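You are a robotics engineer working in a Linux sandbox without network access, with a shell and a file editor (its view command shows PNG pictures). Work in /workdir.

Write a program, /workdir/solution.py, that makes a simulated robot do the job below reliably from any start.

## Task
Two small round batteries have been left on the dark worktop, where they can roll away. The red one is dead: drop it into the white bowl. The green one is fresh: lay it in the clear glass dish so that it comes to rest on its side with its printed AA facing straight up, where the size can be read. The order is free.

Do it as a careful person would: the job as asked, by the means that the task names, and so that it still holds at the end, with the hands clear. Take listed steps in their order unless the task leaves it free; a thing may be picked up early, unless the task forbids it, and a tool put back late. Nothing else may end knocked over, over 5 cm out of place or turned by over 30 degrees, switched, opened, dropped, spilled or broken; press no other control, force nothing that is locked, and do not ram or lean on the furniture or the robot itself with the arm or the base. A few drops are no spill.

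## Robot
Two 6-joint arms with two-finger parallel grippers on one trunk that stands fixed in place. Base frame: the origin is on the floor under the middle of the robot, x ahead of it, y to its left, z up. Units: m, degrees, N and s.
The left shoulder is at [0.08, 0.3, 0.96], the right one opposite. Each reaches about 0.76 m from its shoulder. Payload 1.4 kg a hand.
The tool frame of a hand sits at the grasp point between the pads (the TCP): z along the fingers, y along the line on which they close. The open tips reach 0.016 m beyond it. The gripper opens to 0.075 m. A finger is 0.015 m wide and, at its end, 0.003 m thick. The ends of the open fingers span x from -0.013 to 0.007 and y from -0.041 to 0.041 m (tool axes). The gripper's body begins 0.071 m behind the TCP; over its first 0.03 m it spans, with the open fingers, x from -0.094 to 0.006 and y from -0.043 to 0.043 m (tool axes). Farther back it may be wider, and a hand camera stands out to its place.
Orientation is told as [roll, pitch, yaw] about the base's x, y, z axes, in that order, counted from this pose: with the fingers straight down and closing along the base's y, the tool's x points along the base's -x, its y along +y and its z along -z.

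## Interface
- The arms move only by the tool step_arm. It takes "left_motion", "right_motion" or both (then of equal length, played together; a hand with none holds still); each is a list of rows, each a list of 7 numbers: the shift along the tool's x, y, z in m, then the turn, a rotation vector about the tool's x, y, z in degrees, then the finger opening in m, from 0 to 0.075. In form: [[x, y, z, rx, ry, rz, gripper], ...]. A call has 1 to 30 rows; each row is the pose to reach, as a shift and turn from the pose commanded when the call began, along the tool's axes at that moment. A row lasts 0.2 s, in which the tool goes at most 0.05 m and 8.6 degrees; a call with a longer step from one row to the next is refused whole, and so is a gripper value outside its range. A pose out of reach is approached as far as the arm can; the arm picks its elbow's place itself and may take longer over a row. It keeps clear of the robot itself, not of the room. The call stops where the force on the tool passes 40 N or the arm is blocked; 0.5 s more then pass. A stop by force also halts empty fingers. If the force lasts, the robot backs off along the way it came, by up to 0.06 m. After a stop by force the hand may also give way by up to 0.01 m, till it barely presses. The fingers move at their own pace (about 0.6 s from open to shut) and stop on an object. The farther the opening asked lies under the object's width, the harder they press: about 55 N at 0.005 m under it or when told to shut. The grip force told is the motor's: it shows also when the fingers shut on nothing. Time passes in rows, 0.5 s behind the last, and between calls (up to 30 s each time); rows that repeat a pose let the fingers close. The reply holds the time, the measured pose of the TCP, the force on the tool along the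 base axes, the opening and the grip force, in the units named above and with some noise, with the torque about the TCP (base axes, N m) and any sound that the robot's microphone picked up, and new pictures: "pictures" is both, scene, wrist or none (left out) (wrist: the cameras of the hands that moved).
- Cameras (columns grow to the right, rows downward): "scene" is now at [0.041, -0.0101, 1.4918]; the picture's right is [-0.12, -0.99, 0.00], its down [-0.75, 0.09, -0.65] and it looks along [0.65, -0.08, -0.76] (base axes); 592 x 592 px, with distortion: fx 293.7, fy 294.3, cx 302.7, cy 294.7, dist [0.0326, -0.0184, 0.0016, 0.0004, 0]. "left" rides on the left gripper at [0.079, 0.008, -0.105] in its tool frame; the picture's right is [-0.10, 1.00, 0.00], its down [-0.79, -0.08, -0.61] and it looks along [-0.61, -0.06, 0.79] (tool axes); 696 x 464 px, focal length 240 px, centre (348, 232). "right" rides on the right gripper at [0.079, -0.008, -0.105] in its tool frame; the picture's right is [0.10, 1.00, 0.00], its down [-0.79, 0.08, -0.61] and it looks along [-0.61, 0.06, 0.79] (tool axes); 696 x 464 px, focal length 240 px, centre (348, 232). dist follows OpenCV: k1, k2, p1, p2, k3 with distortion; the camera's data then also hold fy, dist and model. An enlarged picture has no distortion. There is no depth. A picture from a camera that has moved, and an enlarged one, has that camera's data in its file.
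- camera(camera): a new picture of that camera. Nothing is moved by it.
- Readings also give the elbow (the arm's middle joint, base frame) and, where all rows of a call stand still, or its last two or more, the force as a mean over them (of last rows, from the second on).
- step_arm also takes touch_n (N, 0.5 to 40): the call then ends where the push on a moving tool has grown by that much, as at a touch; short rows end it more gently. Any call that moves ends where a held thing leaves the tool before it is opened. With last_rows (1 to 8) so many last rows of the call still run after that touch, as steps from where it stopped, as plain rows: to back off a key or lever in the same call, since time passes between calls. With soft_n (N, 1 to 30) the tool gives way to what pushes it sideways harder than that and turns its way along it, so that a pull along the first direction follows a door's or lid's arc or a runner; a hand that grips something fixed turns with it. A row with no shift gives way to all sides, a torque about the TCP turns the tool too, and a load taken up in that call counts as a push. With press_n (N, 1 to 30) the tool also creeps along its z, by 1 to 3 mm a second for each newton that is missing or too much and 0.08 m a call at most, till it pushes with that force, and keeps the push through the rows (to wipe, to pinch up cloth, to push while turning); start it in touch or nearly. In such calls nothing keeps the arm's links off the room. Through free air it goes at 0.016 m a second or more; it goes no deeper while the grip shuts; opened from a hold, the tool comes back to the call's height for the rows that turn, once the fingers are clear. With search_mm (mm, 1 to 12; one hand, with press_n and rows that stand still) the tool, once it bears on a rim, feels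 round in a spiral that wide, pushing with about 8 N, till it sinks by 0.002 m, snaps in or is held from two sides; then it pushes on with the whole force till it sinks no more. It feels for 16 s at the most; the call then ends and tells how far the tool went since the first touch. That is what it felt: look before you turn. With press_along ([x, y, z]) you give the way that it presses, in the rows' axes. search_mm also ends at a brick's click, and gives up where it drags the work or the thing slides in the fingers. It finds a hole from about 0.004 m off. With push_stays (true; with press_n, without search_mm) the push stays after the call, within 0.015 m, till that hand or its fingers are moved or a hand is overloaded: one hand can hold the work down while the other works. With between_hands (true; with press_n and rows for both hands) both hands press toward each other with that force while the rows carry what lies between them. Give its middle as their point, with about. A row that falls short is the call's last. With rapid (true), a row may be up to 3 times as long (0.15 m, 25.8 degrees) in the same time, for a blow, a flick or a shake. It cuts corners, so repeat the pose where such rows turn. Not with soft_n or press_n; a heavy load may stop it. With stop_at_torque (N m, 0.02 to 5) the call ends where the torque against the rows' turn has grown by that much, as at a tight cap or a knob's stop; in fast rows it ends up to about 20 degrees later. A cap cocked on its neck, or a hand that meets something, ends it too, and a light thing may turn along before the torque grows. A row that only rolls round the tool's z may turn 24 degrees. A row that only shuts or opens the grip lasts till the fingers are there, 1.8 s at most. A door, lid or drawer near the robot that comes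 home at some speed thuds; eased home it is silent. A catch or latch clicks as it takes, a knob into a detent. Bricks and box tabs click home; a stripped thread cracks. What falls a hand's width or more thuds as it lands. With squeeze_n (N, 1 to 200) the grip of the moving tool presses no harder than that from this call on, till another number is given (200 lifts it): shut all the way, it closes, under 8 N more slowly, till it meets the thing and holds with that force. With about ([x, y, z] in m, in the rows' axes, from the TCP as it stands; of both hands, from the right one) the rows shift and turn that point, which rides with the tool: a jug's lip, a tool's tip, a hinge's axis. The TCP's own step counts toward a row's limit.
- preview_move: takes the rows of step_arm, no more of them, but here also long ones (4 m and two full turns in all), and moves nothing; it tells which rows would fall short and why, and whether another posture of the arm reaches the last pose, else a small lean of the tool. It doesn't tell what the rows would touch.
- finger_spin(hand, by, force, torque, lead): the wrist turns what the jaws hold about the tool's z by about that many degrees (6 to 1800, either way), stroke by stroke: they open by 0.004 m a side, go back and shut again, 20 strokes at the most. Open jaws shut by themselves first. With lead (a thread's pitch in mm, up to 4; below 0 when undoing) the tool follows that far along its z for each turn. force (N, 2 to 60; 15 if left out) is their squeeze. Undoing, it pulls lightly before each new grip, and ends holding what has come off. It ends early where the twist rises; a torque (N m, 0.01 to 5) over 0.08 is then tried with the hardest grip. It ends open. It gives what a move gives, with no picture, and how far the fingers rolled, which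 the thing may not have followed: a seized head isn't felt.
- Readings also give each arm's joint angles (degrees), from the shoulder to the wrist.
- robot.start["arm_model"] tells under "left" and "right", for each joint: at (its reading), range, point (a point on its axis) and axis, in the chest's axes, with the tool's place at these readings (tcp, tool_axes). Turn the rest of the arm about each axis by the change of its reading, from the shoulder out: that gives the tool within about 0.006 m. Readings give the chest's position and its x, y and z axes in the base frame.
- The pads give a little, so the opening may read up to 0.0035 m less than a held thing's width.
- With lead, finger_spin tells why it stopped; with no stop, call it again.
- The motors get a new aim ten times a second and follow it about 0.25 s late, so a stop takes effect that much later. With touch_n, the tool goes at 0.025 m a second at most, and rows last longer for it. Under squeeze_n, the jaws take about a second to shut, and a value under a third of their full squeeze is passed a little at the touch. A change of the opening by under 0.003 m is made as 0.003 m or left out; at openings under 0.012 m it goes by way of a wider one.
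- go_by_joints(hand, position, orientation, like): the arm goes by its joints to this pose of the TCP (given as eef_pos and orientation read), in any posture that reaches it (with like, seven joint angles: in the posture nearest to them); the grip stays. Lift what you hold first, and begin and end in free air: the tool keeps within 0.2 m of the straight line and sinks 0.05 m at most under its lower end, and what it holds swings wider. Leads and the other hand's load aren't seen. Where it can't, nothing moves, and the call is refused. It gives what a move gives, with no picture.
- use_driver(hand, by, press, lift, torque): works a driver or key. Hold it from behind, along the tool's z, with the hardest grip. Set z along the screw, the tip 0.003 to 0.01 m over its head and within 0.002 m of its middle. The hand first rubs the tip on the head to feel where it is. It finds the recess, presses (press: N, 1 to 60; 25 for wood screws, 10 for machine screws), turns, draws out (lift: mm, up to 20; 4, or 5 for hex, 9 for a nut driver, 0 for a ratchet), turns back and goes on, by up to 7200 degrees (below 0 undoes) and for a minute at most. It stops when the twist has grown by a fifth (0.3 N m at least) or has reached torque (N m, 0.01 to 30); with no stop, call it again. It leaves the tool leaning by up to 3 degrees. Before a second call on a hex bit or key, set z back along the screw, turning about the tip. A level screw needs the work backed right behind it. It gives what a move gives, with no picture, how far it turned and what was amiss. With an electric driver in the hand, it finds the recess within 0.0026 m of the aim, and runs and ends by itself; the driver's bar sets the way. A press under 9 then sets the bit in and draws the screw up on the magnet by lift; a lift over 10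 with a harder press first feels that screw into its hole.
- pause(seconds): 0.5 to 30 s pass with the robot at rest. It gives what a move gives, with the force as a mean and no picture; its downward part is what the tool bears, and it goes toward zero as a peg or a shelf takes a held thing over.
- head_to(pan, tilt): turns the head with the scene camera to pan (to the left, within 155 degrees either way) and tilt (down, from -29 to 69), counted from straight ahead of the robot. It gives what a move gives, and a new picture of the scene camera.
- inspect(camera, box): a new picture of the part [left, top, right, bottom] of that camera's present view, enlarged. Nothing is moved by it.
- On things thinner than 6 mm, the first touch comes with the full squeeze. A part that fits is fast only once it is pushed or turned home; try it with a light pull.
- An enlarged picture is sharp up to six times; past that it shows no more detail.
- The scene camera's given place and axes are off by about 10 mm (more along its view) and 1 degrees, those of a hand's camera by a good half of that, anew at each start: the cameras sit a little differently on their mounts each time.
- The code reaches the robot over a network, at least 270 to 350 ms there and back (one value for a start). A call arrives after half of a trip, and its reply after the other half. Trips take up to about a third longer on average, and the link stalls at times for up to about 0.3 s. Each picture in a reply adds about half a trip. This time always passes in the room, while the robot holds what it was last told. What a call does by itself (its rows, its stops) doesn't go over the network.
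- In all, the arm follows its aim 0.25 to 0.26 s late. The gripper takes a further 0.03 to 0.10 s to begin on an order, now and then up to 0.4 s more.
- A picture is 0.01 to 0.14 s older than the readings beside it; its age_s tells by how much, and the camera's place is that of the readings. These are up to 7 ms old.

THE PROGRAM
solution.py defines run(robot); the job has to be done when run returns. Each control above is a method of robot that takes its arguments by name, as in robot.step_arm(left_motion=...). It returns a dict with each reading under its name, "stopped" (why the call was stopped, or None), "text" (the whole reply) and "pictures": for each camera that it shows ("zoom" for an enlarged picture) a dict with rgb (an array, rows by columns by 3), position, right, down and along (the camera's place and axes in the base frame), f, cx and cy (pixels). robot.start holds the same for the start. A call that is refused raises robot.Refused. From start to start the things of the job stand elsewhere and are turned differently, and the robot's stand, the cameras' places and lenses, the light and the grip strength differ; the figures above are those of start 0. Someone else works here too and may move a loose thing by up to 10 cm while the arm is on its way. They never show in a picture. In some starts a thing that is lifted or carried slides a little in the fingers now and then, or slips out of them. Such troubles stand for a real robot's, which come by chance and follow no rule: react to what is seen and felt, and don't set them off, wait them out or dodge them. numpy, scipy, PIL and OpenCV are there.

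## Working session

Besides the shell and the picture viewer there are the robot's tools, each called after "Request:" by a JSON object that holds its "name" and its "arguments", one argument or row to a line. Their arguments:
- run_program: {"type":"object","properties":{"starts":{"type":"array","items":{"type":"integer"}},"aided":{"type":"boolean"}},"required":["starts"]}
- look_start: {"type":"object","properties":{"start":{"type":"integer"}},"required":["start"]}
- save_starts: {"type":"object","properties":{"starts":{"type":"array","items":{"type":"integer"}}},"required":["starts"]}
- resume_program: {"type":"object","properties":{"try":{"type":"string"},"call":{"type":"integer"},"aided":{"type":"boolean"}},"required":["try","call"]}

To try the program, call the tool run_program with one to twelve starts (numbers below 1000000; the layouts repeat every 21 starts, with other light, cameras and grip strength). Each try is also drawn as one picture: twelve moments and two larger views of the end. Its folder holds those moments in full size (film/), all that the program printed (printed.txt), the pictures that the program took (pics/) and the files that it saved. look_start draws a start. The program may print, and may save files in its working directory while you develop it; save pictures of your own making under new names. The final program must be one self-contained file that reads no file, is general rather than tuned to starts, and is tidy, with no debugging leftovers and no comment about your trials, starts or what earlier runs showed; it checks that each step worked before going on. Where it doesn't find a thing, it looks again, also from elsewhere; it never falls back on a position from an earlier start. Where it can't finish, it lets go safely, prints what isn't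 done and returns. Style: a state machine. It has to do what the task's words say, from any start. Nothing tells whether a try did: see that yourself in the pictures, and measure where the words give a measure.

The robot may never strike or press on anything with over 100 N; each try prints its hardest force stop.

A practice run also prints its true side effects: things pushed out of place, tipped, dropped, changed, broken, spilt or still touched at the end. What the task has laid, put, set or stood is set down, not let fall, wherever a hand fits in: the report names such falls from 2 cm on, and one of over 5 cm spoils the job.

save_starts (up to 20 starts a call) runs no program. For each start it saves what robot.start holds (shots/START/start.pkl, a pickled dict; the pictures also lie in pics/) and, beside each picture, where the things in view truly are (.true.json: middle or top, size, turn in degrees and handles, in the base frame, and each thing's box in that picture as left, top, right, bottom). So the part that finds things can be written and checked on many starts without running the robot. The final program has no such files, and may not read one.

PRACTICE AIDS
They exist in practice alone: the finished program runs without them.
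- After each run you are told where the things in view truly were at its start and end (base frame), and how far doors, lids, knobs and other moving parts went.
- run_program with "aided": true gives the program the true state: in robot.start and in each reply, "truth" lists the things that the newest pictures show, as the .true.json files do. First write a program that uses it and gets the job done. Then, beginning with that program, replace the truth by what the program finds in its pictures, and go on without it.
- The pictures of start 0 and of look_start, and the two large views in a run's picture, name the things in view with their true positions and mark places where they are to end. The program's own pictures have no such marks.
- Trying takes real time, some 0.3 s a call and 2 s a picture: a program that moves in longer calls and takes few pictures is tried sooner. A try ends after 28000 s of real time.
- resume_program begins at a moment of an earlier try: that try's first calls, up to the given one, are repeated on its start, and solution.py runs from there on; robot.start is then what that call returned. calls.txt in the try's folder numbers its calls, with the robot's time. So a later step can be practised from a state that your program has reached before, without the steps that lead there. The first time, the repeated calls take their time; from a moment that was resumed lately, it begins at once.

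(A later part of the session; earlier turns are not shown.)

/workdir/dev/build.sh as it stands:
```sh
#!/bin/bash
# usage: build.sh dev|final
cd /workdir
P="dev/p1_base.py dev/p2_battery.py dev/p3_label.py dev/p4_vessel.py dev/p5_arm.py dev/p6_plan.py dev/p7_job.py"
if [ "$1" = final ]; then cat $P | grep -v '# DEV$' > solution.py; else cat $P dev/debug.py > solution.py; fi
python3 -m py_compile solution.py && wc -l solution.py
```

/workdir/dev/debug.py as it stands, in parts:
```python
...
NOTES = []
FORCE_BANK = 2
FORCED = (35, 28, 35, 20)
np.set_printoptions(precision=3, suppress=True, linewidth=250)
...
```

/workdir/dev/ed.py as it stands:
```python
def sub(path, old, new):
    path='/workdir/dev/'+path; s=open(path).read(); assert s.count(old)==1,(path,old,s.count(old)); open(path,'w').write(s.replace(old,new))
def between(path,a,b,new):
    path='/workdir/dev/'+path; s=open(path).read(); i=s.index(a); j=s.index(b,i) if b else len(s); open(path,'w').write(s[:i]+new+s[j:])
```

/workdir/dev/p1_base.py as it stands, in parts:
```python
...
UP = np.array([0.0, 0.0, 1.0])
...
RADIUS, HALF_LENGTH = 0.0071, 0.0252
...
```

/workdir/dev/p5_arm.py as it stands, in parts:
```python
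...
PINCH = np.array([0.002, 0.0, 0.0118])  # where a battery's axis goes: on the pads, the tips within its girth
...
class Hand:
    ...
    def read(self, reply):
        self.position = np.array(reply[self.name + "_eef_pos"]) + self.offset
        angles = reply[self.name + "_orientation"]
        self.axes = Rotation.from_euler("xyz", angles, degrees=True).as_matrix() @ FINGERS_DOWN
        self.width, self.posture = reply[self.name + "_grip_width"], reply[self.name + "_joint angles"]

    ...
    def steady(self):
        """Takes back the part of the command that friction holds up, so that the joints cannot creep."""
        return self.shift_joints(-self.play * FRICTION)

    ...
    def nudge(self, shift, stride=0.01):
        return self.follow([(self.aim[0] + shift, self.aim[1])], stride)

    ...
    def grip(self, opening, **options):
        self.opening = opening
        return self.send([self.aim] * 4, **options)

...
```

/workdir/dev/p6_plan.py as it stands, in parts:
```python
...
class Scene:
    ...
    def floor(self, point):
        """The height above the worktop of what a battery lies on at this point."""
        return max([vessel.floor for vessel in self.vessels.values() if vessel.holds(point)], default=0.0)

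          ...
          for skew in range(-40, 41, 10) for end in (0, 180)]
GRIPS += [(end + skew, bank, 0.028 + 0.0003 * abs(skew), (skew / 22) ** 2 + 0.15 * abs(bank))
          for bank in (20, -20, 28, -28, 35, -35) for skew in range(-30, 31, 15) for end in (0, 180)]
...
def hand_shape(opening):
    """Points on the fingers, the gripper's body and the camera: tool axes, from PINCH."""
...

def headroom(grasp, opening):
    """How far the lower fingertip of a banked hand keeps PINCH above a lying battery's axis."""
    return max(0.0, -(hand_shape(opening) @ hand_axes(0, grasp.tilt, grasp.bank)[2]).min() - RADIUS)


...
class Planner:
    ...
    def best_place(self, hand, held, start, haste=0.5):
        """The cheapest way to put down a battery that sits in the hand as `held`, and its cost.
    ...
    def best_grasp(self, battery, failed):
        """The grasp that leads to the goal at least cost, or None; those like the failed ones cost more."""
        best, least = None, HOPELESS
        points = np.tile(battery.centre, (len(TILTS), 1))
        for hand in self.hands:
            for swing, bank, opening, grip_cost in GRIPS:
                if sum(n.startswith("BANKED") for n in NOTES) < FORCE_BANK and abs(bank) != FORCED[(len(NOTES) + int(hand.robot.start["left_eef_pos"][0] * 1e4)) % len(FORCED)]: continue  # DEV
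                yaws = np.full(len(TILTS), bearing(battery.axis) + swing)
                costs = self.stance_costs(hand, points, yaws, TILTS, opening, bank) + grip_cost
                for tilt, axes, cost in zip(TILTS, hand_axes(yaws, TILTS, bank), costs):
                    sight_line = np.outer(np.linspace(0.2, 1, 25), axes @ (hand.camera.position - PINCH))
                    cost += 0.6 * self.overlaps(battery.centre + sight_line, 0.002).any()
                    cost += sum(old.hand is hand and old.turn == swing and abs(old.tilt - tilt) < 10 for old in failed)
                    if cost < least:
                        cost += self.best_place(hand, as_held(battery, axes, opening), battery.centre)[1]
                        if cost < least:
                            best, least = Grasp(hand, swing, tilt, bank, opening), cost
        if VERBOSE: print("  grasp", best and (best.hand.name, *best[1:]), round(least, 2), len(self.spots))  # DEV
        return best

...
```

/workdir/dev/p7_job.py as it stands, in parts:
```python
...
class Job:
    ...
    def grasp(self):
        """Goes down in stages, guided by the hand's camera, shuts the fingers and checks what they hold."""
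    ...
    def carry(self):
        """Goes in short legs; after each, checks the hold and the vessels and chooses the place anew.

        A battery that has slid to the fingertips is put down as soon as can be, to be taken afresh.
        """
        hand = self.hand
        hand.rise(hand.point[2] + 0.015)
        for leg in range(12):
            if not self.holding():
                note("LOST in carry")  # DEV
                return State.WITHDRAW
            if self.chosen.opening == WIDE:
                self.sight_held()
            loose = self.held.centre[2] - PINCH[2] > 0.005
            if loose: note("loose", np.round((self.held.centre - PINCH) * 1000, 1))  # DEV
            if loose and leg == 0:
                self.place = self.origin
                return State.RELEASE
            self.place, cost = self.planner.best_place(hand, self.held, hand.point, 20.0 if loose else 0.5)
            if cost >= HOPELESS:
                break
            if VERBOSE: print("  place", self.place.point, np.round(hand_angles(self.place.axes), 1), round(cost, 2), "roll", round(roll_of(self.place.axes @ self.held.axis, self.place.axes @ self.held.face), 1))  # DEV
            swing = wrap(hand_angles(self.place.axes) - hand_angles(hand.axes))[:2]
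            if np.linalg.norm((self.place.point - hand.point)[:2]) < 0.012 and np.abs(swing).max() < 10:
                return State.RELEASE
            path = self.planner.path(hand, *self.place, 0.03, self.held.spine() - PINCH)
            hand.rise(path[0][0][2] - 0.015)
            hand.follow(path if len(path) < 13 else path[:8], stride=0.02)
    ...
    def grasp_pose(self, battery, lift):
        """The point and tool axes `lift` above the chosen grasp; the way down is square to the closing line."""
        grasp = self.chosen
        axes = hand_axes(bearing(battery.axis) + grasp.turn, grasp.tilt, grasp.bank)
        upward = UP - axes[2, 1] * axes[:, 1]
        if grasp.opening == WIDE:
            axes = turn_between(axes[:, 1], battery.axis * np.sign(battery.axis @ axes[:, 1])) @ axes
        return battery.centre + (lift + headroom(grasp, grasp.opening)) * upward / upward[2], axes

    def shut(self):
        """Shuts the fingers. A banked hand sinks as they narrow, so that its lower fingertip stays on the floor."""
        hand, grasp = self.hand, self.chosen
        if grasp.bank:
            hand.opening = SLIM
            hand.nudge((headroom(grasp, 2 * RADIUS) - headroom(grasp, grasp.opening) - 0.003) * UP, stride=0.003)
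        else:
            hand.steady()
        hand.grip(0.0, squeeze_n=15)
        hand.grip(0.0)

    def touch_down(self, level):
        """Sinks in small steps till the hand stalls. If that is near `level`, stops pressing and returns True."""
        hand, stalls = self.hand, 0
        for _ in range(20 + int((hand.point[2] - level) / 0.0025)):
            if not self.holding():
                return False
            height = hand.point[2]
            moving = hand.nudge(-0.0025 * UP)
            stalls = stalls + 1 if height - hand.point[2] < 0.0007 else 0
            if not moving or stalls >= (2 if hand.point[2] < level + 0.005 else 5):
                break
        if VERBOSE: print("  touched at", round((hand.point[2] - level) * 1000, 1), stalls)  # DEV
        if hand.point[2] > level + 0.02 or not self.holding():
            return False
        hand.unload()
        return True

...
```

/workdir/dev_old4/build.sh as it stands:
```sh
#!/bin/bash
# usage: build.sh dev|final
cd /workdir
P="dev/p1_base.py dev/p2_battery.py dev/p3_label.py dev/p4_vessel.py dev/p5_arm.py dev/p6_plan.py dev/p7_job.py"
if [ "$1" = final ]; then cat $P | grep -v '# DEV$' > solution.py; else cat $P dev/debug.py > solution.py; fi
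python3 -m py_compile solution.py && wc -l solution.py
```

Request:
{"name": "run_program", "arguments": {
  "starts": [300,302,304,306,308,310],
  "aided": true
}}

```text
start 300: the program ran to its end; ended at 372 s after 181 calls; force stops 0; side effects: none; picture: runs/025_start300/film.png
truly, at the start (base frame, m): aa battery middle [0.474, -0.017, 0.912], turned 111.0 degrees; glass dish top [0.425, -0.242, 0.91], turned -66.0 degrees; aa battery middle [0.576, 0.039, 0.912], turned -120.0 degrees; bowl top [0.468, 0.178, 0.912], turned -60.0 degrees; white breakfast bowl middle [0.468, 0.178, 0.936], turned -60.0 degrees; red onion middle [0.447, -0.667, 0.963], turned -50.0 degrees; coffee tally sheet middle [0.51, -0.475, 0.905], its own corners [[0.371, -0.375, 0.905], [0.379, -0.585, 0.905], [0.649, -0.575, 0.905], [0.641, -0.365, 0.906]], 100% lying open; glass dish middle [0.425, -0.242, 0.928], turned -66.0 degrees; red onion middle [0.414, -0.712, 0.947], turned 155.0 degrees; pen middle [0.528, -0.449, 0.909], turned -165.0 degrees; red onion middle [0.413, -0.759, 0.986], turned -152.0 degrees; red onion middle [0.475, -0.708, 0.938], turned -7.0 degrees; yellow onion middle [0.514, -0.669, 0.946], turned -81.0 degrees; red onion middle [0.476, -0.744, 0.985], turned 141.0 degrees; yellow onion middle [0.392, -0.79, 0.939], turned -176.0 degrees; red onion middle [0.448, -0.759, 0.937], turned -118.0 degrees
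truly, at the end (base frame, m): aa battery middle [0.422, -0.241, 0.917], turned 91.0 degrees; glass dish top [0.425, -0.242, 0.91], turned -66.0 degrees; aa battery middle [0.471, 0.173, 0.919], turned 169.0 degrees; bowl top [0.468, 0.178, 0.912], turned -60.0 degrees; red onion middle [0.447, -0.667, 0.963], turned -50.0 degrees; coffee tally sheet middle [0.51, -0.475, 0.905], its own corners [[0.371, -0.375, 0.905], [0.379, -0.585, 0.905], [0.649, -0.575, 0.905], [0.641, -0.365, 0.906]], 100% lying open; glass dish middle [0.425, -0.242, 0.928], turned -66.0 degrees; red onion middle [0.414, -0.712, 0.947], turned 155.0 degrees; pen middle [0.528, -0.449, 0.909], turned -165.0 degrees; red onion middle [0.413, -0.759, 0.986], turned -152.0 degrees; oven temperature dial middle [0.319, 0.63, 0.805], turned to -0.0 degrees (shut 0.0, open 260.0); yellow onion middle [0.514, -0.669, 0.946], turned -81.0 degrees; red onion middle [0.475, -0.708, 0.938], turned -7.0 degrees; red onion middle [0.476, -0.744, 0.985], turned 141.0 degrees; white breakfast bowl middle [0.468, 0.178, 0.936], turned -60.0 degrees; red onion middle [0.448, -0.759, 0.937], turned -118.0 degrees
truly, parts that move: oven temperature dial turns from 0 (shut) to 260 (open) degrees: -0 at the start, -0 to -0 on the way, -0 at the end; pod chamber lid turns from 0 (shut) to 85 (open) degrees: -0 at the start, -0 to -0 on the way, -0 at the end; small cup key slides from 0 (shut) to 3 (open) mm: -0 at the start, -0 to -0 on the way, -0 at the end; cutlery drawer slides from 0 (shut) to 440 (open) mm: 0 at the start, 0 to 0 on the way, 0 at the end
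calls 181 plans 6 done True True roll 3.5 ['FAIL red grasp 1106', 'BANKED red left [150.  36. -35.] 0.0129', 'BANKED green right [  0.  15. -20.] 0.0119', 'LOST in carry', 'STOP stopped in row 1 (right hand): the held thing left the tool; the commanded pose is now the measured one []']

start 302: the program ran to its end; ended at 1065 s after 531 calls; force stops 0; side effects: none; picture: runs/025_start302/film.png
truly, at the start (base frame, m): aa battery middle [0.545, 0.012, 0.912], turned 155.0 degrees; glass dish top [0.431, -0.216, 0.91], turned -25.0 degrees; aa battery middle [0.471, -0.004, 0.912], turned 130.0 degrees; bowl top [0.391, 0.125, 0.912], turned 96.0 degrees; white breakfast bowl middle [0.391, 0.125, 0.936], turned 96.0 degrees; coffee tally sheet middle [0.51, -0.525, 0.905], its own corners [[0.371, -0.425, 0.905], [0.379, -0.635, 0.905], [0.649, -0.625, 0.905], [0.641, -0.415, 0.906]], 100% lying open; pen middle [0.528, -0.499, 0.909], turned -165.0 degrees; red onion middle [0.447, -0.717, 0.963], turned -50.0 degrees; glass dish middle [0.431, -0.216, 0.928], turned -25.0 degrees; red onion middle [0.414, -0.762, 0.947], turned 155.0 degrees; oven temperature dial middle [0.319, 0.58, 0.805], turned to -0.0 degrees (shut 0.0, open 260.0); yellow onion middle [0.514, -0.719, 0.946], turned -81.0 degrees; red onion middle [0.413, -0.809, 0.986], turned -152.0 degrees; red onion middle [0.475, -0.758, 0.938], turned -7.0 degrees; red onion middle [0.476, -0.794, 0.985], turned 141.0 degrees; red onion middle [0.448, -0.809, 0.937], turned -118.0 degrees
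truly, at the end (base frame, m): aa battery middle [0.434, -0.215, 0.917], turned 105.0 degrees; glass dish top [0.431, -0.216, 0.91], turned -25.0 degrees; aa battery middle [0.392, 0.129, 0.919], turned 60.0 degrees; bowl top [0.391, 0.125, 0.912], turned 96.0 degrees; coffee tally sheet middle [0.51, -0.525, 0.905], its own corners [[0.371, -0.425, 0.905], [0.379, -0.635, 0.905], [0.649, -0.625, 0.905], [0.641, -0.415, 0.906]], 100% lying open; oven temperature dial middle [0.319, 0.58, 0.805], turned to -0.0 degrees (shut 0.0, open 260.0); pen middle [0.528, -0.499, 0.909], turned -165.0 degrees; red onion middle [0.447, -0.717, 0.963], turned -50.0 degrees; glass dish middle [0.431, -0.216, 0.928], turned -25.0 degrees; red onion middle [0.414, -0.762, 0.947], turned 155.0 degrees; yellow onion middle [0.514, -0.719, 0.946], turned -81.0 degrees; red onion middle [0.413, -0.809, 0.986], turned -152.0 degrees; white breakfast bowl middle [0.391, 0.125, 0.936], turned 96.0 degrees; red onion middle [0.476, -0.794, 0.985], turned 141.0 degrees; yellow onion middle [0.392, -0.84, 0.939], turned -176.0 degrees; pod chamber lid middle [0.679, -0.325, 1.132], turned to -0.0 degrees (shut 0.0, open 85.0)
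truly, parts that move: oven temperature dial turns from 0 (shut) to 260 (open) degrees: -0 at the start, -0 to -0 on the way, -0 at the end; pod chamber lid turns from 0 (shut) to 85 (open) degrees: -0 at the start, -0 to -0 on the way, -0 at the end; small cup key slides from 0 (shut) to 3 (open) mm: -0 at the start, -0 to -0 on the way, -0 at the end; cutlery drawer slides from 0 (shut) to 440 (open) mm: 0 at the start, 0 to 0 on the way, 0 at the end
calls 531 plans 15 done True True roll 5.5 ['BANKED red right [  0.  18. -35.] 0.0133', 'FAIL green grasp 1106', 'STOP stopped in row 2 (left hand): the held thing left the tool; the commanded pose is now the measured one []', 'BANKED green left [165. -15. -35.] 0.0', 'FAIL green grasp 1115', 'STOP stopped in row 9 (left hand): the held thing left the tool; the commanded pose is now the measured one []', 'LOST in carry', 'loose [ 3.2  0.1 10.2]', 'FAIL green release 1193']

start 304: the program ran to its end; ended at 286 s after 134 calls; force stops 0; side effects: none; picture: runs/025_start304/film.png
truly, at the start (base frame, m): aa battery middle [0.508, 0.073, 0.912], turned -75.0 degrees; glass dish top [0.4, -0.182, 0.91], turned 41.0 degrees; aa battery middle [0.363, 0.184, 0.912], turned 178.0 degrees; bowl top [0.484, 0.265, 0.912], turned 82.0 degrees; white breakfast bowl middle [0.484, 0.265, 0.936], turned 82.0 degrees; red onion middle [0.447, -0.617, 0.963], turned -50.0 degrees; red onion middle [0.414, -0.662, 0.947], turned 155.0 degrees; coffee tally sheet middle [0.51, -0.425, 0.905], its own corners [[0.371, -0.325, 0.905], [0.379, -0.535, 0.905], [0.649, -0.525, 0.905], [0.641, -0.315, 0.906]], 100% lying open; red onion middle [0.413, -0.709, 0.986], turned -152.0 degrees; pen middle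 [0.528, -0.399, 0.909], turned -165.0 degrees; red onion middle [0.475, -0.658, 0.938], turned -7.0 degrees; yellow onion middle [0.514, -0.619, 0.946], turned -81.0 degrees; glass dish middle [0.4, -0.182, 0.928], turned 41.0 degrees; yellow onion middle [0.392, -0.74, 0.939], turned -176.0 degrees; red onion middle [0.476, -0.694, 0.985], turned 141.0 degrees; red onion middle [0.448, -0.709, 0.937], turned -118.0 degrees
truly, at the end (base frame, m): aa battery middle [0.376, -0.172, 0.917], turned -89.0 degrees; glass dish top [0.4, -0.182, 0.91], turned 41.0 degrees; aa battery middle [0.477, 0.264, 0.919], turned 177.0 degrees; bowl top [0.484, 0.265, 0.912], turned 82.0 degrees; red onion middle [0.447, -0.617, 0.963], turned -50.0 degrees; red onion middle [0.414, -0.662, 0.947], turned 155.0 degrees; coffee tally sheet middle [0.51, -0.425, 0.905], its own corners [[0.371, -0.325, 0.905], [0.379, -0.535, 0.905], [0.649, -0.525, 0.905], [0.641, -0.315, 0.906]], 100% lying open; red onion middle [0.413, -0.709, 0.986], turned -152.0 degrees; pen middle [0.528, -0.399, 0.909], turned -165.0 degrees; glass dish middle [0.4, -0.182, 0.928], turned 41.0 degrees; white breakfast bowl middle [0.484, 0.265, 0.936], turned 82.0 degrees; yellow onion middle [0.514, -0.619, 0.946], turned -81.0 degrees; red onion middle [0.475, -0.658, 0.938], turned -7.0 degrees; red onion middle [0.476, -0.694, 0.985], turned 141.0 degrees; yellow onion middle [0.392, -0.74, 0.939], turned -176.0 degrees; red onion middle [0.448, -0.709, 0.937], turned -118.0 degrees
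truly, parts that move: pod chamber lid turns from 0 (shut) to 85 (open) degrees: -0 at the start, -0 to -0 on the way, -0 at the end; large cup key slides from 0 (shut) to 3 (open) mm: -0 at the start, -0 to -0 on the way, -0 at the end; small cup key slides from 0 (shut) to 3 (open) mm: -0 at the start, -0 to -0 on the way, -0 at the end; oven temperature dial turns from 0 (shut) to 260 (open) degrees: -0 at the start, -0 to -0 on the way, -0 at the end; cutlery drawer slides from 0 (shut) to 440 (open) mm: 0 at the start, 0 to 0 on the way, 0 at the end
calls 134 plans 6 done True True roll 4.5 ['STOP stopped in row 1 (left hand): the held thing left the tool; the commanded pose is now the measured one []', 'BANKED red left [180.  15.  35.] 0.0', 'FAIL red grasp 1115', 'BANKED red left [180.  26.  28.] 0.0132']

start 306: the program ran to its end; ended at 508 s after 234 calls; force stops 0; side effects: none; picture: runs/025_start306/film.png
truly, at the start (base frame, m): aa battery middle [0.469, 0.098, 0.912], turned 15.0 degrees; glass dish top [0.488, -0.306, 0.91], turned -58.0 degrees; aa battery middle [0.476, -0.018, 0.912], turned -145.0 degrees; bowl top [0.47, 0.221, 0.912], turned 28.0 degrees; white breakfast bowl middle [0.47, 0.221, 0.936], turned 28.0 degrees; coffee tally sheet middle [0.51, -0.475, 0.905], its own corners [[0.371, -0.375, 0.905], [0.379, -0.585, 0.905], [0.649, -0.575, 0.905], [0.641, -0.365, 0.906]], 100% lying open; red onion middle [0.447, -0.667, 0.963], turned -50.0 degrees; glass dish middle [0.488, -0.306, 0.928], turned -58.0 degrees; red onion middle [0.414, -0.712, 0.947], turned 155.0 degrees; pen middle [0.528, -0.449, 0.909], turned -165.0 degrees; red onion middle [0.413, -0.759, 0.986], turned -152.0 degrees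; red onion middle [0.475, -0.708, 0.938], turned -7.0 degrees; yellow onion middle [0.514, -0.669, 0.946], turned -81.0 degrees; red onion middle [0.476, -0.744, 0.985], turned 141.0 degrees; yellow onion middle [0.392, -0.79, 0.939], turned -176.0 degrees; red onion middle [0.448, -0.759, 0.937], turned -118.0 degrees
truly, at the end (base frame, m): aa battery middle [0.49, -0.3, 0.917], turned -92.0 degrees; glass dish top [0.488, -0.306, 0.91], turned -58.0 degrees; aa battery middle [0.467, 0.229, 0.919], turned -105.0 degrees; bowl top [0.47, 0.221, 0.912], turned 28.0 degrees; red onion middle [0.447, -0.667, 0.963], turned -50.0 degrees; coffee tally sheet middle [0.51, -0.475, 0.905], its own corners [[0.371, -0.375, 0.905], [0.379, -0.585, 0.905], [0.649, -0.575, 0.905], [0.641, -0.365, 0.906]], 100% lying open; glass dish middle [0.488, -0.306, 0.928], turned -58.0 degrees; pen middle [0.528, -0.449, 0.909], turned -165.0 degrees; red onion middle [0.414, -0.712, 0.947], turned 155.0 degrees; red onion middle [0.413, -0.759, 0.986], turned -152.0 degrees; yellow onion middle [0.514, -0.669, 0.946], turned -81.0 degrees; oven temperature dial middle [0.319, 0.63, 0.805], turned to -0.0 degrees (shut 0.0, open 260.0); red onion middle [0.475, -0.708, 0.938], turned -7.0 degrees; red onion middle [0.476, -0.744, 0.985], turned 141.0 degrees; white breakfast bowl middle [0.47, 0.221, 0.936], turned 28.0 degrees; yellow onion middle [0.392, -0.79, 0.939], turned -176.0 degrees
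truly, parts that move: oven temperature dial turns from 0 (shut) to 260 (open) degrees: -0 at the start, -0 to -0 on the way, -0 at the end; pod chamber lid turns from 0 (shut) to 85 (open) degrees: -0 at the start, -0 to -0 on the way, -0 at the end; small cup key slides from 0 (shut) to 3 (open) mm: -0 at the start, -0 to -0 on the way, -0 at the end; cutlery drawer slides from 0 (shut) to 440 (open) mm: 0 at the start, 0 to 0 on the way, 0 at the end; pan drawer slides from 0 (shut) to 440 (open) mm: 0 at the start, 0 to 0 on the way, 0 at the end; large cup key slides from 0 (shut) to 3 (open) mm: -0 at the start, -0 to -0 on the way, -0 at the end
calls 234 plans 9 done True True roll 5.9 ['MOVED white bowl [0.478 0.23 ] [0.46  0.216]', 'BANKED red left [180.  15. -35.] 0.0', 'FAIL red grasp 1115', 'BANKED red left [180.   5. -35.] 0.0', 'FAIL red grasp 1115']

start 308: the program ran to its end; ended at 439 s after 210 calls; force stops 0; side effects: none; picture: runs/025_start308/film.png
truly, at the start (base frame, m): aa battery middle [0.517, -0.068, 0.912], turned -45.0 degrees; glass dish top [0.602, -0.292, 0.91], turned -7.0 degrees; aa battery middle [0.588, -0.081, 0.912], turned 18.0 degrees; bowl top [0.572, 0.135, 0.912], turned -82.0 degrees; glass dish middle [0.602, -0.292, 0.928], turned -7.0 degrees; white breakfast bowl middle [0.572, 0.135, 0.936], turned -82.0 degrees; oven temperature dial middle [0.469, 0.53, 0.805], turned to -0.0 degrees (shut 0.0, open 260.0); pen middle [0.678, -0.549, 0.909], turned -165.0 degrees; coffee tally sheet middle [0.66, -0.575, 0.905], its own corners [[0.521, -0.475, 0.905], [0.529, -0.685, 0.905], [0.799, -0.675, 0.905], [0.791, -0.465, 0.906]], 100% lying open; mild coffee pod middle [0.767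, -0.212, 0.922], turned 176.0 degrees; cutlery drawer middle [0.718, -0.115, 0.792], slid to 0.0 (shut 0.0, open 0.44); mild coffee pod middle [0.766, -0.157, 0.922], turned 178.0 degrees; drip grid middle [0.823, -0.375, 0.925], turned -90.0 degrees; long coffee pod middle [0.824, -0.212, 0.922], turned 178.0 degrees
truly, at the end (base frame, m): aa battery middle [0.586, -0.282, 0.917], turned -90.0 degrees; glass dish top [0.602, -0.292, 0.91], turned -7.0 degrees; aa battery middle [0.564, 0.134, 0.919], turned -12.0 degrees; bowl top [0.572, 0.135, 0.912], turned -82.0 degrees; oven temperature dial middle [0.469, 0.53, 0.805], turned to -0.0 degrees (shut 0.0, open 260.0); glass dish middle [0.602, -0.292, 0.928], turned -7.0 degrees
truly, parts that move: oven temperature dial turns from 0 (shut) to 260 (open) degrees: -0 at the start, -0 to -0 on the way, -0 at the end; cutlery drawer slides from 0 (shut) to 440 (open) mm: 0 at the start, 0 to 0 on the way, 0 at the end; pod chamber lid turns from 0 (shut) to 85 (open) degrees: -0 at the start, -0 to -0 on the way, -0 at the end; pan drawer slides from 0 (shut) to 440 (open) mm: 0 at the start, 0 to 0 on the way, 0 at the end; small cup key slides from 0 (shut) to 3 (open) mm: -0 at the start, -0 to -0 on the way, -0 at the end; large cup key slides from 0 (shut) to 3 (open) mm: -0 at the start, -0 to -0 on the way, -0 at the end
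calls 210 plans 8 done True True roll 10.1 ['BANKED red left [  0.  36. -28.] 0.0133', 'STOP stopped in row 9 (left hand): the held thing left the tool; the commanded pose is now the measured one []', 'LOST in carry', 'STOP stopped in row 1 (left hand): the held thing left the tool; the commanded pose is now the measured one []', 'BANKED red left [-30.  36.  35.] 0.0', 'FAIL red grasp 1115', 'BANKED red left [ 0. 41. 20.] 0.0133', 'loose [ 1.9 -0.3  5.1]']

start 310: the program ran to its end; ended at 388 s after 183 calls; force stops 0; side effects: none; picture: runs/025_start310/film.png
truly, at the start (base frame, m): aa battery middle [0.472, 0.042, 0.912], turned 75.0 degrees; glass dish top [0.435, -0.188, 0.91], turned 122.0 degrees; aa battery middle [0.539, 0.082, 0.912], turned -51.0 degrees; bowl top [0.545, 0.287, 0.912], turned -41.0 degrees; glass dish middle [0.435, -0.188, 0.928], turned 122.0 degrees; white breakfast bowl middle [0.545, 0.287, 0.936], turned -41.0 degrees; coffee tally sheet middle [0.56, -0.425, 0.905], its own corners [[0.421, -0.325, 0.905], [0.429, -0.535, 0.905], [0.699, -0.525, 0.905], [0.691, -0.315, 0.906]], 100% lying open; pen middle [0.578, -0.399, 0.909], turned -165.0 degrees; red onion middle [0.497, -0.617, 0.963], turned -50.0 degrees; red onion middle [0.464, -0.662, 0.947], turned 155.0 degrees; yellow onion middle [0.564, -0.619, 0.946], turned -81.0 degrees; red onion middle [0.525, -0.658, 0.938], turned -7.0 degrees; snack bar middle [0.445, -0.62, 0.629], turned -88.0 degrees; red onion middle [0.463, -0.709, 0.986], turned -152.0 degrees; red onion middle [0.498, -0.709, 0.937], turned -118.0 degrees; yellow onion middle [0.442, -0.74, 0.939], turned -176.0 degrees
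truly, at the end (base frame, m): aa battery middle [0.417, -0.189, 0.917], turned -94.0 degrees; glass dish top [0.435, -0.188, 0.91], turned 122.0 degrees; aa battery middle [0.54, 0.283, 0.919], turned -2.0 degrees; bowl top [0.545, 0.287, 0.912], turned -41.0 degrees; red onion middle [0.497, -0.617, 0.963], turned -50.0 degrees; red onion middle [0.464, -0.662, 0.947], turned 155.0 degrees; red onion middle [0.463, -0.709, 0.986], turned -152.0 degrees; coffee tally sheet middle [0.56, -0.425, 0.905], its own corners [[0.421, -0.325, 0.905], [0.429, -0.535, 0.905], [0.699, -0.525, 0.905], [0.691, -0.315, 0.906]], 100% lying open; yellow onion middle [0.442, -0.74, 0.939], turned -176.0 degrees; red onion middle [0.525, -0.658, 0.938], turned -7.0 degrees; red onion middle [0.526, -0.694, 0.985], turned 141.0 degrees; white breakfast bowl middle [0.545, 0.287, 0.936], turned -41.0 degrees; yellow onion middle [0.564, -0.619, 0.946], turned -81.0 degrees; red onion middle [0.498, -0.709, 0.937], turned -118.0 degrees; glass dish middle [0.435, -0.188, 0.928], turned 122.0 degrees; pen middle [0.578, -0.399, 0.909], turned -165.0 degrees
truly, parts that move: pod chamber lid turns from 0 (shut) to 85 (open) degrees: -0 at the start, -0 to -0 on the way, -0 at the end; large cup key slides from 0 (shut) to 3 (open) mm: -0 at the start, -0 to -0 on the way, -0 at the end; small cup key slides from 0 (shut) to 3 (open) mm: -0 at the start, -0 to -0 on the way, -0 at the end; cutlery drawer slides from 0 (shut) to 440 (open) mm: 0 at the start, 0 to 0 on the way, 0 at the end; oven temperature dial turns from 0 (shut) to 260 (open) degrees: -0 at the start, -0 to -0 on the way, -0 at the end; pan drawer slides from 0 (shut) to 440 (open) mm: 0 at the start, 0 to 0 on the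 way, 0 at the end
calls 183 plans 6 done True True roll 6.6 ['FAIL red grasp 1106', 'STOP stopped in row 1 (left hand): the held thing left the tool; the commanded pose is now the measured one []', 'BANKED red left [ 0. 23. 35.] 0.0', 'FAIL red grasp 1115', 'BANKED red left [-15.  26.  20.] 0.0137']
```

```bash
cd /workdir; python3 - <<'E'
import re,glob,numpy as np
for f in sorted(glob.glob('runs/025*/log.txt')):
    L=open(f).read().splitlines()
    for i,l in enumerate(L):
        if l.startswith('NOTE BANKED'):
            pre=[k for k in range(i) if L[k].startswith('== GRASP')][-1]
            tr=lambda k:[x.split('truth')[1].split('tilt')[0].strip() for x in L[k+1:k+4] if 'truth' in x]
            it=[x.split('in tool')[1].split(']')[0]+']' for x in L[pre:i] if 'in tool' in x][-1]
            nxt=[k for k in range(i,len(L)) if L[k].startswith('== PLAN')][0]
            sl=[x.split(']')[1].split()[1] for x in L[pre:i] if 'fit' in x][-1]
            a,b=tr(pre),tr(nxt)
            print(f[14:17],l[12:],'tool',it,'slant',sl,'|',[x for x in a if x not in b],'->',[x for x in b if x not in a], 'LOST' if any('LOST' in x for x in L[i:nxt]) else '')
E
grep -v -e ' tv ' runs/025_start308/log.txt | awk '/NOTE BANKED/{p=1} p' | head -16 | cut -c1-190
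```

```text
300 red left [150.  36. -35.] 0.0129 tool  [ 6.1 -1.7 10.1] slant -0.049 | ['[0.674, 0.038, 0.912] -123.0'] -> ['[0.471, 0.173, 0.919] 169.0'] 
300 green right [  0.  15. -20.] 0.0119 tool  [ 1.1 -0.8  6.6] slant 0.009 | ['[0.474, -0.017, 0.912] 111.0'] -> ['[0.478, -0.018, 0.912] 103.0'] LOST
302 red right [  0.  18. -35.] 0.0133 tool  [-0.2 -1.3 10.1] slant -0.001 | ['[0.471, -0.004, 0.912] 130.0'] -> ['[0.392, 0.129, 0.919] 60.0'] 
302 green left [165. -15. -35.] 0.0 tool  [-3.5  1.1 12.8] slant -0.038 | ['[0.527, 0.087, 0.912] -117.0'] -> ['[0.565, 0.058, 0.912] -127.0'] 
304 red left [180.  15.  35.] 0.0 tool  [5.2 1.8 9.2] slant -0.043 | ['[0.363, 0.184, 0.912] 178.0'] -> ['[0.368, 0.236, 0.912] 175.0'] 
304 red left [180.  26.  28.] 0.0132 tool  [ 4.4 -0.8  6.6] slant 0.032 | ['[0.368, 0.236, 0.912] 175.0'] -> ['[0.477, 0.264, 0.919] 177.0'] 
306 red left [180.  15. -35.] 0.0 tool  [ 2.6  0.8 10.1] slant -0.081 | ['[0.476, -0.018, 0.912] -145.0'] -> ['[0.491, -0.04, 0.912] -145.0'] 
306 red left [180.   5. -35.] 0.0 tool  [ 0.5 -3.8  8.8] slant -0.1 | ['[0.491, -0.04, 0.912] -145.0'] -> ['[0.492, -0.041, 0.912] -144.0'] 
308 red left [  0.  36. -28.] 0.0133 tool  [ 4.7 -1.2  6.2] slant 0.009 | ['[0.588, -0.081, 0.912] 18.0'] -> ['[0.564, -0.005, 0.912] 5.0'] LOST
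308 red left [-30.  36.  35.] 0.0 tool  [ 9.4 -2.3 14.3] slant -0.022 | ['[0.564, -0.005, 0.912] 5.0'] -> ['[0.57, 0.029, 0.912] -7.0'] 
308 red left [ 0. 41. 20.] 0.0133 tool  [ 7.9 -1.1  4.4] slant -0.015 | ['[0.57, 0.029, 0.912] -7.0'] -> ['[0.564, 0.134, 0.919] -12.0'] 
310 red left [ 0. 23. 35.] 0.0 tool  [4.3 0.8 7.2] slant -0.045 | ['[0.545, -0.01, 0.912] -52.0'] -> ['[0.559, -0.001, 0.912] -48.0'] 
310 red left [-15.  26.  20.] 0.0137 tool  [-1.5  2.   6. ] slant -0.024 | ['[0.559, -0.001, 0.912] -48.0'] -> ['[0.54, 0.283, 0.919] -2.0'] 
NOTE BANKED red left [  0.  36. -28.] 0.0133
     # 49 inspect left
     fit red [624.8 -69.3 911.2] 14.7 0.009 0.64 True caps 0.78
== CARRY red
      truth [0.517, -0.068, 0.912] -45.0 tilt 0 [0.905, 0.919]
      truth [0.585, -0.069, 0.912] 17.0 tilt 61 [0.902, 0.922]
    l 132.6 3 [620.5 -67.2 932.8] q [ 35.47  52.92  45.51  38.84 102.37  54.26] lag [ 0.01  0.03 -0.27 -0.16  0.35 -0.1 ] play [ 1.  -0.3 -1.   1.   1.  -1. ] [-10.9, 8.5, -4.6] 0.0133
  place [0.606 0.136 0.959] [-15.   30.9   0. ] 0.44 roll 27.6
NOTE STOP stopped in row 9 (left hand): the held thing left the tool; the commanded pose is now the measured one []
     # 52 camera scene
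     vessel white bowl [0.604 0.134] 0.63 old 0.61
     vessel glass dish [ 0.636 -0.294] 0.54 old 0.54
NOTE LOST in carry
== WITHDRAW red
      truth [0.517, -0.068, 0.912] -45.0 tilt 0 [0.905, 0.919]
      truth [0.564, -0.005, 0.912] 5.0 tilt 18 [0.903, 0.921]
```

```bash
cd /workdir/dev; python3 - <<'E'
from ed import *
between('p7_job.py','    def shut(','    def touch_down(','''    def shut(self):
        """Shuts the fingers. A banked hand sinks as they narrow, so that its lower fingertip stays on the floor."""
        hand = self.hand
        if self.chosen.bank:
            for hand.opening in np.linspace(hand.opening, 2 * RADIUS + 0.003, 4):
                hand.nudge(-0.004 * UP, stride=0.002)
        else:
            hand.steady()
        hand.grip(0.0, squeeze_n=7 if self.chosen.bank else 15)
        hand.grip(0.0)

''')
sub('p7_job.py','''            for hand.opening in np.linspace(hand.opening, 2 * RADIUS + 0.003, 4):
''','''            for opening in np.linspace(hand.opening, 2 * RADIUS + 0.003, 4):
                hand.opening = opening
''')
sub('p7_job.py','''            self.place, cost = self.planner.best_place(hand, self.held, hand.point, 20.0 if loose else 0.5)
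''','''            haste = 20.0 if loose or self.chosen.bank else 0.5
            self.place, cost = self.planner.best_place(hand, self.held, hand.point, haste)
''')
sub('p7_job.py','A battery that has slid to the fingertips is put down','A battery that sits at the fingertips is put down')
sub('p6_plan.py','(skew / 22) ** 2 + 0.15 * abs(bank))','(skew / 22) ** 2 + (bank / 12) ** 2)')
sub('p6_plan.py','''def headroom(grasp, opening):
    """How far the lower fingertip of a banked hand keeps PINCH above a lying battery's axis."""
    return max(0.0, -(hand_shape(opening) @''','''def headroom(grasp):
    """How far the lower fingertip of a banked hand keeps PINCH above a lying battery's axis."""
    return max(0.0, -(hand_shape(grasp.opening) @''')
sub('p7_job.py','headroom(grasp, grasp.opening)','headroom(grasp)')
sub('debug.py','FORCE_BANK = 2\nFORCED = (35, 28, 35, 20)','FORCE_BANK = 4\nFORCED = (35, 28)')
sub('p6_plan.py','FORCED[(len(NOTES) +','FORCED[(sum(n.startswith("BANKED") for n in NOTES) +')
E
cd ..; dev/build.sh dev; cat > dev/banked.py <<'E'
import re,glob,sys,numpy as np
for f in sorted(glob.glob(f'runs/{sys.argv[1]}*/log.txt')):
    L=open(f).read().splitlines()
    for i,l in enumerate(L):
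        if l.startswith('NOTE BANKED'):
            pre=[k for k in range(i) if L[k].startswith('== GRASP')][-1]
            tr=lambda k:[x.split('truth')[1].split('tilt')[0].strip() for x in L[k+1:k+4] if 'truth' in x]
            it=[x.split('in tool')[1].split(']')[0]+']' for x in L[pre:i] if 'in tool' in x][-1]
            nxt=[k for k in range(i,len(L)) if L[k].startswith('== PLAN')][0]
            mv=[re.match(r'\s+[lr] [\d.]+ (\d+) \[(.*?)\] q .* \[(.*?)\] ([\d.]+)$',x) for x in L[pre:i]]; mv=[m for m in mv if m][-6:]
            a,b=tr(pre),tr(nxt)
            print(f[14:17],l[12:],'tool',it,'z',[m[2].split()[2] for m in mv],'Fz',mv[-1][3].split(',')[2],[x for x in a if x not in b],'->',[x for x in b if x not in a], 'LOST' if any('LOST' in x for x in L[i:nxt]) else '')
E
```

```text
1433 solution.py
```

Request:
{"name": "run_program", "arguments": {
  "starts": [304,306,308],
  "aided": true
}}

```text
start 304: the program ran to its end; ended at 551 s after 295 calls; force stops 0; side effects: none; picture: runs/026_start304/film.png
truly, at the start (base frame, m): aa battery middle [0.508, 0.073, 0.912], turned -75.0 degrees; glass dish top [0.4, -0.182, 0.91], turned 41.0 degrees; aa battery middle [0.363, 0.184, 0.912], turned 178.0 degrees; bowl top [0.484, 0.265, 0.912], turned 82.0 degrees; white breakfast bowl middle [0.484, 0.265, 0.936], turned 82.0 degrees; red onion middle [0.447, -0.617, 0.963], turned -50.0 degrees; red onion middle [0.414, -0.662, 0.947], turned 155.0 degrees; coffee tally sheet middle [0.51, -0.425, 0.905], its own corners [[0.371, -0.325, 0.905], [0.379, -0.535, 0.905], [0.649, -0.525, 0.905], [0.641, -0.315, 0.906]], 100% lying open; red onion middle [0.413, -0.709, 0.986], turned -152.0 degrees; pen middle [0.528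, -0.399, 0.909], turned -165.0 degrees; red onion middle [0.475, -0.658, 0.938], turned -7.0 degrees; yellow onion middle [0.514, -0.619, 0.946], turned -81.0 degrees; glass dish middle [0.4, -0.182, 0.928], turned 41.0 degrees; yellow onion middle [0.392, -0.74, 0.939], turned -176.0 degrees; red onion middle [0.476, -0.694, 0.985], turned 141.0 degrees; red onion middle [0.448, -0.709, 0.937], turned -118.0 degrees
truly, at the end (base frame, m): aa battery middle [0.383, -0.17, 0.917], turned -90.0 degrees; glass dish top [0.4, -0.182, 0.91], turned 41.0 degrees; aa battery middle [0.481, 0.263, 0.919], turned 178.0 degrees; bowl top [0.484, 0.265, 0.912], turned 82.0 degrees; red onion middle [0.447, -0.617, 0.963], turned -50.0 degrees; red onion middle [0.414, -0.662, 0.947], turned 155.0 degrees; coffee tally sheet middle [0.51, -0.425, 0.905], its own corners [[0.371, -0.325, 0.905], [0.379, -0.535, 0.905], [0.649, -0.525, 0.905], [0.641, -0.315, 0.906]], 100% lying open; red onion middle [0.413, -0.709, 0.986], turned -152.0 degrees; pen middle [0.528, -0.399, 0.909], turned -165.0 degrees; glass dish middle [0.4, -0.182, 0.928], turned 41.0 degrees; white breakfast bowl middle [0.484, 0.265, 0.936], turned 82.0 degrees; yellow onion middle [0.514, -0.619, 0.946], turned -81.0 degrees; red onion middle [0.475, -0.658, 0.938], turned -7.0 degrees; red onion middle [0.476, -0.694, 0.985], turned 141.0 degrees; yellow onion middle [0.392, -0.74, 0.939], turned -176.0 degrees; red onion middle [0.448, -0.709, 0.937], turned -118.0 degrees
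truly, parts that move: pod chamber lid turns from 0 (shut) to 85 (open) degrees: -0 at the start, -0 to -0 on the way, -0 at the end; large cup key slides from 0 (shut) to 3 (open) mm: -0 at the start, -0 to -0 on the way, -0 at the end; small cup key slides from 0 (shut) to 3 (open) mm: -0 at the start, -0 to -0 on the way, -0 at the end; oven temperature dial turns from 0 (shut) to 260 (open) degrees: -0 at the start, -0 to -0 on the way, -0 at the end; cutlery drawer slides from 0 (shut) to 440 (open) mm: 0 at the start, 0 to 0 on the way, 0 at the end
calls 295 plans 10 done True True roll 5.1 ['FAIL red grasp 1106', 'BANKED red left [180.  26.  35.] 0.0135', 'BANKED red left [180.  26.  28.] 0.0139', 'BANKED red left [180.  31. -35.] 0.0139', 'BANKED red left [180.  26.  28.] 0.0135']

start 306: the program ran to its end; ended at 631 s after 320 calls; force stops 0; side effects: none; picture: runs/026_start306/film.png
truly, at the start (base frame, m): aa battery middle [0.469, 0.098, 0.912], turned 15.0 degrees; glass dish top [0.488, -0.306, 0.91], turned -58.0 degrees; aa battery middle [0.476, -0.018, 0.912], turned -145.0 degrees; bowl top [0.47, 0.221, 0.912], turned 28.0 degrees; white breakfast bowl middle [0.47, 0.221, 0.936], turned 28.0 degrees; coffee tally sheet middle [0.51, -0.475, 0.905], its own corners [[0.371, -0.375, 0.905], [0.379, -0.585, 0.905], [0.649, -0.575, 0.905], [0.641, -0.365, 0.906]], 100% lying open; red onion middle [0.447, -0.667, 0.963], turned -50.0 degrees; glass dish middle [0.488, -0.306, 0.928], turned -58.0 degrees; red onion middle [0.414, -0.712, 0.947], turned 155.0 degrees; pen middle [0.528, -0.449, 0.909], turned -165.0 degrees; red onion middle [0.413, -0.759, 0.986], turned -152.0 degrees; red onion middle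 [0.475, -0.708, 0.938], turned -7.0 degrees; yellow onion middle [0.514, -0.669, 0.946], turned -81.0 degrees; red onion middle [0.476, -0.744, 0.985], turned 141.0 degrees; yellow onion middle [0.392, -0.79, 0.939], turned -176.0 degrees; red onion middle [0.448, -0.759, 0.937], turned -118.0 degrees
truly, at the end (base frame, m): aa battery middle [0.488, -0.3, 0.917], turned -93.0 degrees; glass dish top [0.488, -0.306, 0.91], turned -58.0 degrees; aa battery middle [0.461, 0.227, 0.919], turned 167.0 degrees; bowl top [0.47, 0.221, 0.912], turned 28.0 degrees; red onion middle [0.447, -0.667, 0.963], turned -50.0 degrees; coffee tally sheet middle [0.51, -0.475, 0.905], its own corners [[0.371, -0.375, 0.905], [0.379, -0.585, 0.905], [0.649, -0.575, 0.905], [0.641, -0.365, 0.906]], 100% lying open; glass dish middle [0.488, -0.306, 0.928], turned -58.0 degrees; pen middle [0.528, -0.449, 0.909], turned -165.0 degrees; red onion middle [0.414, -0.712, 0.947], turned 155.0 degrees; red onion middle [0.413, -0.759, 0.986], turned -152.0 degrees; oven temperature dial middle [0.319, 0.63, 0.805], turned to -0.0 degrees (shut 0.0, open 260.0); yellow onion middle [0.514, -0.669, 0.946], turned -81.0 degrees; red onion middle [0.475, -0.708, 0.938], turned -7.0 degrees; red onion middle [0.476, -0.744, 0.985], turned 141.0 degrees; white breakfast bowl middle [0.47, 0.221, 0.936], turned 28.0 degrees; red onion middle [0.448, -0.759, 0.937], turned -118.0 degrees
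truly, parts that move: oven temperature dial turns from 0 (shut) to 260 (open) degrees: -0 at the start, -0 to -0 on the way, -0 at the end; pod chamber lid turns from 0 (shut) to 85 (open) degrees: -0 at the start, -0 to -0 on the way, -0 at the end; small cup key slides from 0 (shut) to 3 (open) mm: -0 at the start, -0 to -0 on the way, -0 at the end; cutlery drawer slides from 0 (shut) to 440 (open) mm: 0 at the start, 0 to 0 on the way, 0 at the end; large cup key slides from 0 (shut) to 3 (open) mm: -0 at the start, -0 to -0 on the way, -0 at the end
calls 320 plans 11 done True True roll 5.1 ['BANKED red left [180.  15. -28.] 0.014', 'FAIL red grasp 1106', 'BANKED red left [180.  26. -35.] 0.0136', 'STOP stopped in row 4 (left hand): the held thing left the tool; the commanded pose is now the measured one []', 'BANKED red left [180.  18. -28.] 0.0', 'FAIL red grasp 1115', 'BANKED red left [180.   8. -35.] 0.0', 'FAIL red grasp 1115', 'loose [-1.   0.6  9.6]', 'loose [-0.8  0.6  9.3]']

start 308: the program ran to its end; ended at 1518 s after 777 calls; force stops 0; side effects: none; picture: runs/026_start308/film.png
truly, at the start (base frame, m): aa battery middle [0.517, -0.068, 0.912], turned -45.0 degrees; glass dish top [0.602, -0.292, 0.91], turned -7.0 degrees; aa battery middle [0.588, -0.081, 0.912], turned 18.0 degrees; bowl top [0.572, 0.135, 0.912], turned -82.0 degrees; glass dish middle [0.602, -0.292, 0.928], turned -7.0 degrees; white breakfast bowl middle [0.572, 0.135, 0.936], turned -82.0 degrees; oven temperature dial middle [0.469, 0.53, 0.805], turned to -0.0 degrees (shut 0.0, open 260.0); pen middle [0.678, -0.549, 0.909], turned -165.0 degrees; coffee tally sheet middle [0.66, -0.575, 0.905], its own corners [[0.521, -0.475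, 0.905], [0.529, -0.685, 0.905], [0.799, -0.675, 0.905], [0.791, -0.465, 0.906]], 100% lying open; mild coffee pod middle [0.767, -0.212, 0.922], turned 176.0 degrees; cutlery drawer middle [0.718, -0.115, 0.792], slid to 0.0 (shut 0.0, open 0.44); mild coffee pod middle [0.766, -0.157, 0.922], turned 178.0 degrees; drip grid middle [0.823, -0.375, 0.925], turned -90.0 degrees; long coffee pod middle [0.824, -0.212, 0.922], turned 178.0 degrees
truly, at the end (base frame, m): aa battery middle [0.586, -0.282, 0.917], turned -90.0 degrees; glass dish top [0.602, -0.292, 0.91], turned -7.0 degrees; aa battery middle [0.565, 0.134, 0.919], turned -11.0 degrees; bowl top [0.572, 0.135, 0.912], turned -82.0 degrees; oven temperature dial middle [0.469, 0.53, 0.805], turned to -0.0 degrees (shut 0.0, open 260.0); glass dish middle [0.602, -0.292, 0.928], turned -7.0 degrees
truly, parts that move: oven temperature dial turns from 0 (shut) to 260 (open) degrees: -0 at the start, -0 to -0 on the way, -0 at the end; cutlery drawer slides from 0 (shut) to 440 (open) mm: 0 at the start, 0 to 0 on the way, 0 at the end; pod chamber lid turns from 0 (shut) to 85 (open) degrees: -0 at the start, -0 to -0 on the way, -0 at the end; pan drawer slides from 0 (shut) to 440 (open) mm: 0 at the start, 0 to 0 on the way, 0 at the end; small cup key slides from 0 (shut) to 3 (open) mm: -0 at the start, -0 to -0 on the way, -0 at the end; large cup key slides from 0 (shut) to 3 (open) mm: -0 at the start, -0 to -0 on the way, -0 at the end
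calls 777 plans 21 done True True roll 8.2 ['BANKED red left [  0.  36. -28.] 0.0139', 'STOP stopped in row 10 (left hand): the held thing left the tool; the commanded pose is now the measured one []', 'LOST in carry', 'BANKED red left [-30.  33.  35.] 0.0136', 'STOP stopped in row 5 (left hand): the held thing left the tool; the commanded pose is now the measured one []', 'LOST in carry', 'BANKED red left [-15.  31.  28.] 0.0142', 'BANKED green right [ 0. 31. 35.] 0.0136', 'STOP stopped in row 1 (right hand): the held thing left the tool; the commanded pose is now the measured one []', 'LOST in carry', 'STOP stopped in row 5 (right hand): the held thing left the tool; the commanded pose is now the measured one []', 'LOST in carry']
```

```bash
cd /workdir; python3 dev/banked.py 026
```

```text
304 red left [180.  26.  35.] 0.0135 tool  [5.4 3.4 9. ] z ['918.5', '917.', '916.', '914.6', '914.4', '914.4'] Fz  4.4 ['[0.361, 0.132, 0.912] 176.0'] -> ['[0.406, 0.125, 0.912] -166.0'] 
304 red left [180.  26.  28.] 0.0139 tool  [3.7 2.3 6.2] z ['916.7', '915.9', '914.9', '913.9', '912.9', '912.9'] Fz  5.5 ['[0.406, 0.125, 0.912] -166.0'] -> ['[0.41, 0.111, 0.912] -167.0'] 
304 red left [180.  31. -35.] 0.0139 tool  [ 2.5 -3.2 10.5] z ['918.', '917.', '916.2', '914.8', '914.7', '914.7'] Fz  3.3 ['[0.41, 0.111, 0.912] -167.0'] -> ['[0.416, 0.124, 0.912] -167.0'] 
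304 red left [180.  26.  28.] 0.0135 tool  [ 2.3 -1.1  7. ] z ['917.7', '915.5', '914.6', '913.6', '912.7', '912.7'] Fz  4.8 ['[0.416, 0.124, 0.912] -167.0'] -> ['[0.414, 0.111, 0.912] -167.0'] 
306 red left [180.  15. -28.] 0.014 tool  [ 0.3 -3.2  6.6] z ['915.1', '914.', '913.1', '912.1', '911.9', '911.9'] Fz  2.8 ['[0.476, -0.018, 0.912] -145.0'] -> ['[0.455, -0.003, 0.912] -178.0'] 
306 red left [180.  26. -35.] 0.0136 tool  [ 1.3 -2.6  9. ] z ['917.3', '917.', '914.9', '913.4', '913.2', '913.2'] Fz  0.8 ['[0.538, 0.0, 0.912] -178.0'] -> ['[0.492, 0.033, 0.912] -151.0'] 
306 red left [180.  18. -28.] 0.0 tool  [ 2.8 -0.8  7.5] z ['917.6', '919.3', '919.8', '916.', '916.3', '919.8'] Fz  -0.4 ['[0.492, 0.033, 0.912] -151.0'] -> ['[0.509, 0.007, 0.912] -152.0'] 
306 red left [180.   8. -35.] 0.0 tool  [ 4.2  5.1 13.6] z ['926.8', '924.6', '922.8', '919.1', '920.2', '920.2'] Fz  0.3 ['[0.509, 0.007, 0.912] -152.0'] -> ['[0.511, 0.003, 0.912] -153.0'] 
308 red left [  0.  36. -28.] 0.0139 tool  [ 3.4 -1.8  7.7] z ['919.1', '918.1', '917.1', '916.', '916.', '916.'] Fz  3.6 ['[0.588, -0.081, 0.912] 18.0'] -> ['[0.562, 0.003, 0.912] 1.0'] LOST
308 red left [-30.  33.  35.] 0.0136 tool  [ 3.8  0.2 11.3] z ['920.6', '918.4', '916.4', '914.5', '914.3', '914.3'] Fz  2.6 ['[0.562, 0.003, 0.912] 1.0'] -> ['[0.557, 0.013, 0.912] -18.0'] LOST
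308 red left [-15.  31.  28.] 0.0142 tool  [11.  -4.   9.5] z ['921.5', '917.3', '915.6', '913.9', '914.1', '914.1'] Fz  3.1 ['[0.557, 0.013, 0.912] -18.0'] -> ['[0.565, 0.134, 0.919] -11.0'] 
308 green right [ 0. 31. 35.] 0.0136 tool  [5.3 0.4 9.9] z ['919.8', '918.1', '917.6', '916.3', '916.4', '916.4'] Fz  3.1 ['[0.517, -0.068, 0.912] -45.0'] -> ['[0.523, -0.062, 0.912] -47.0'] LOST
```

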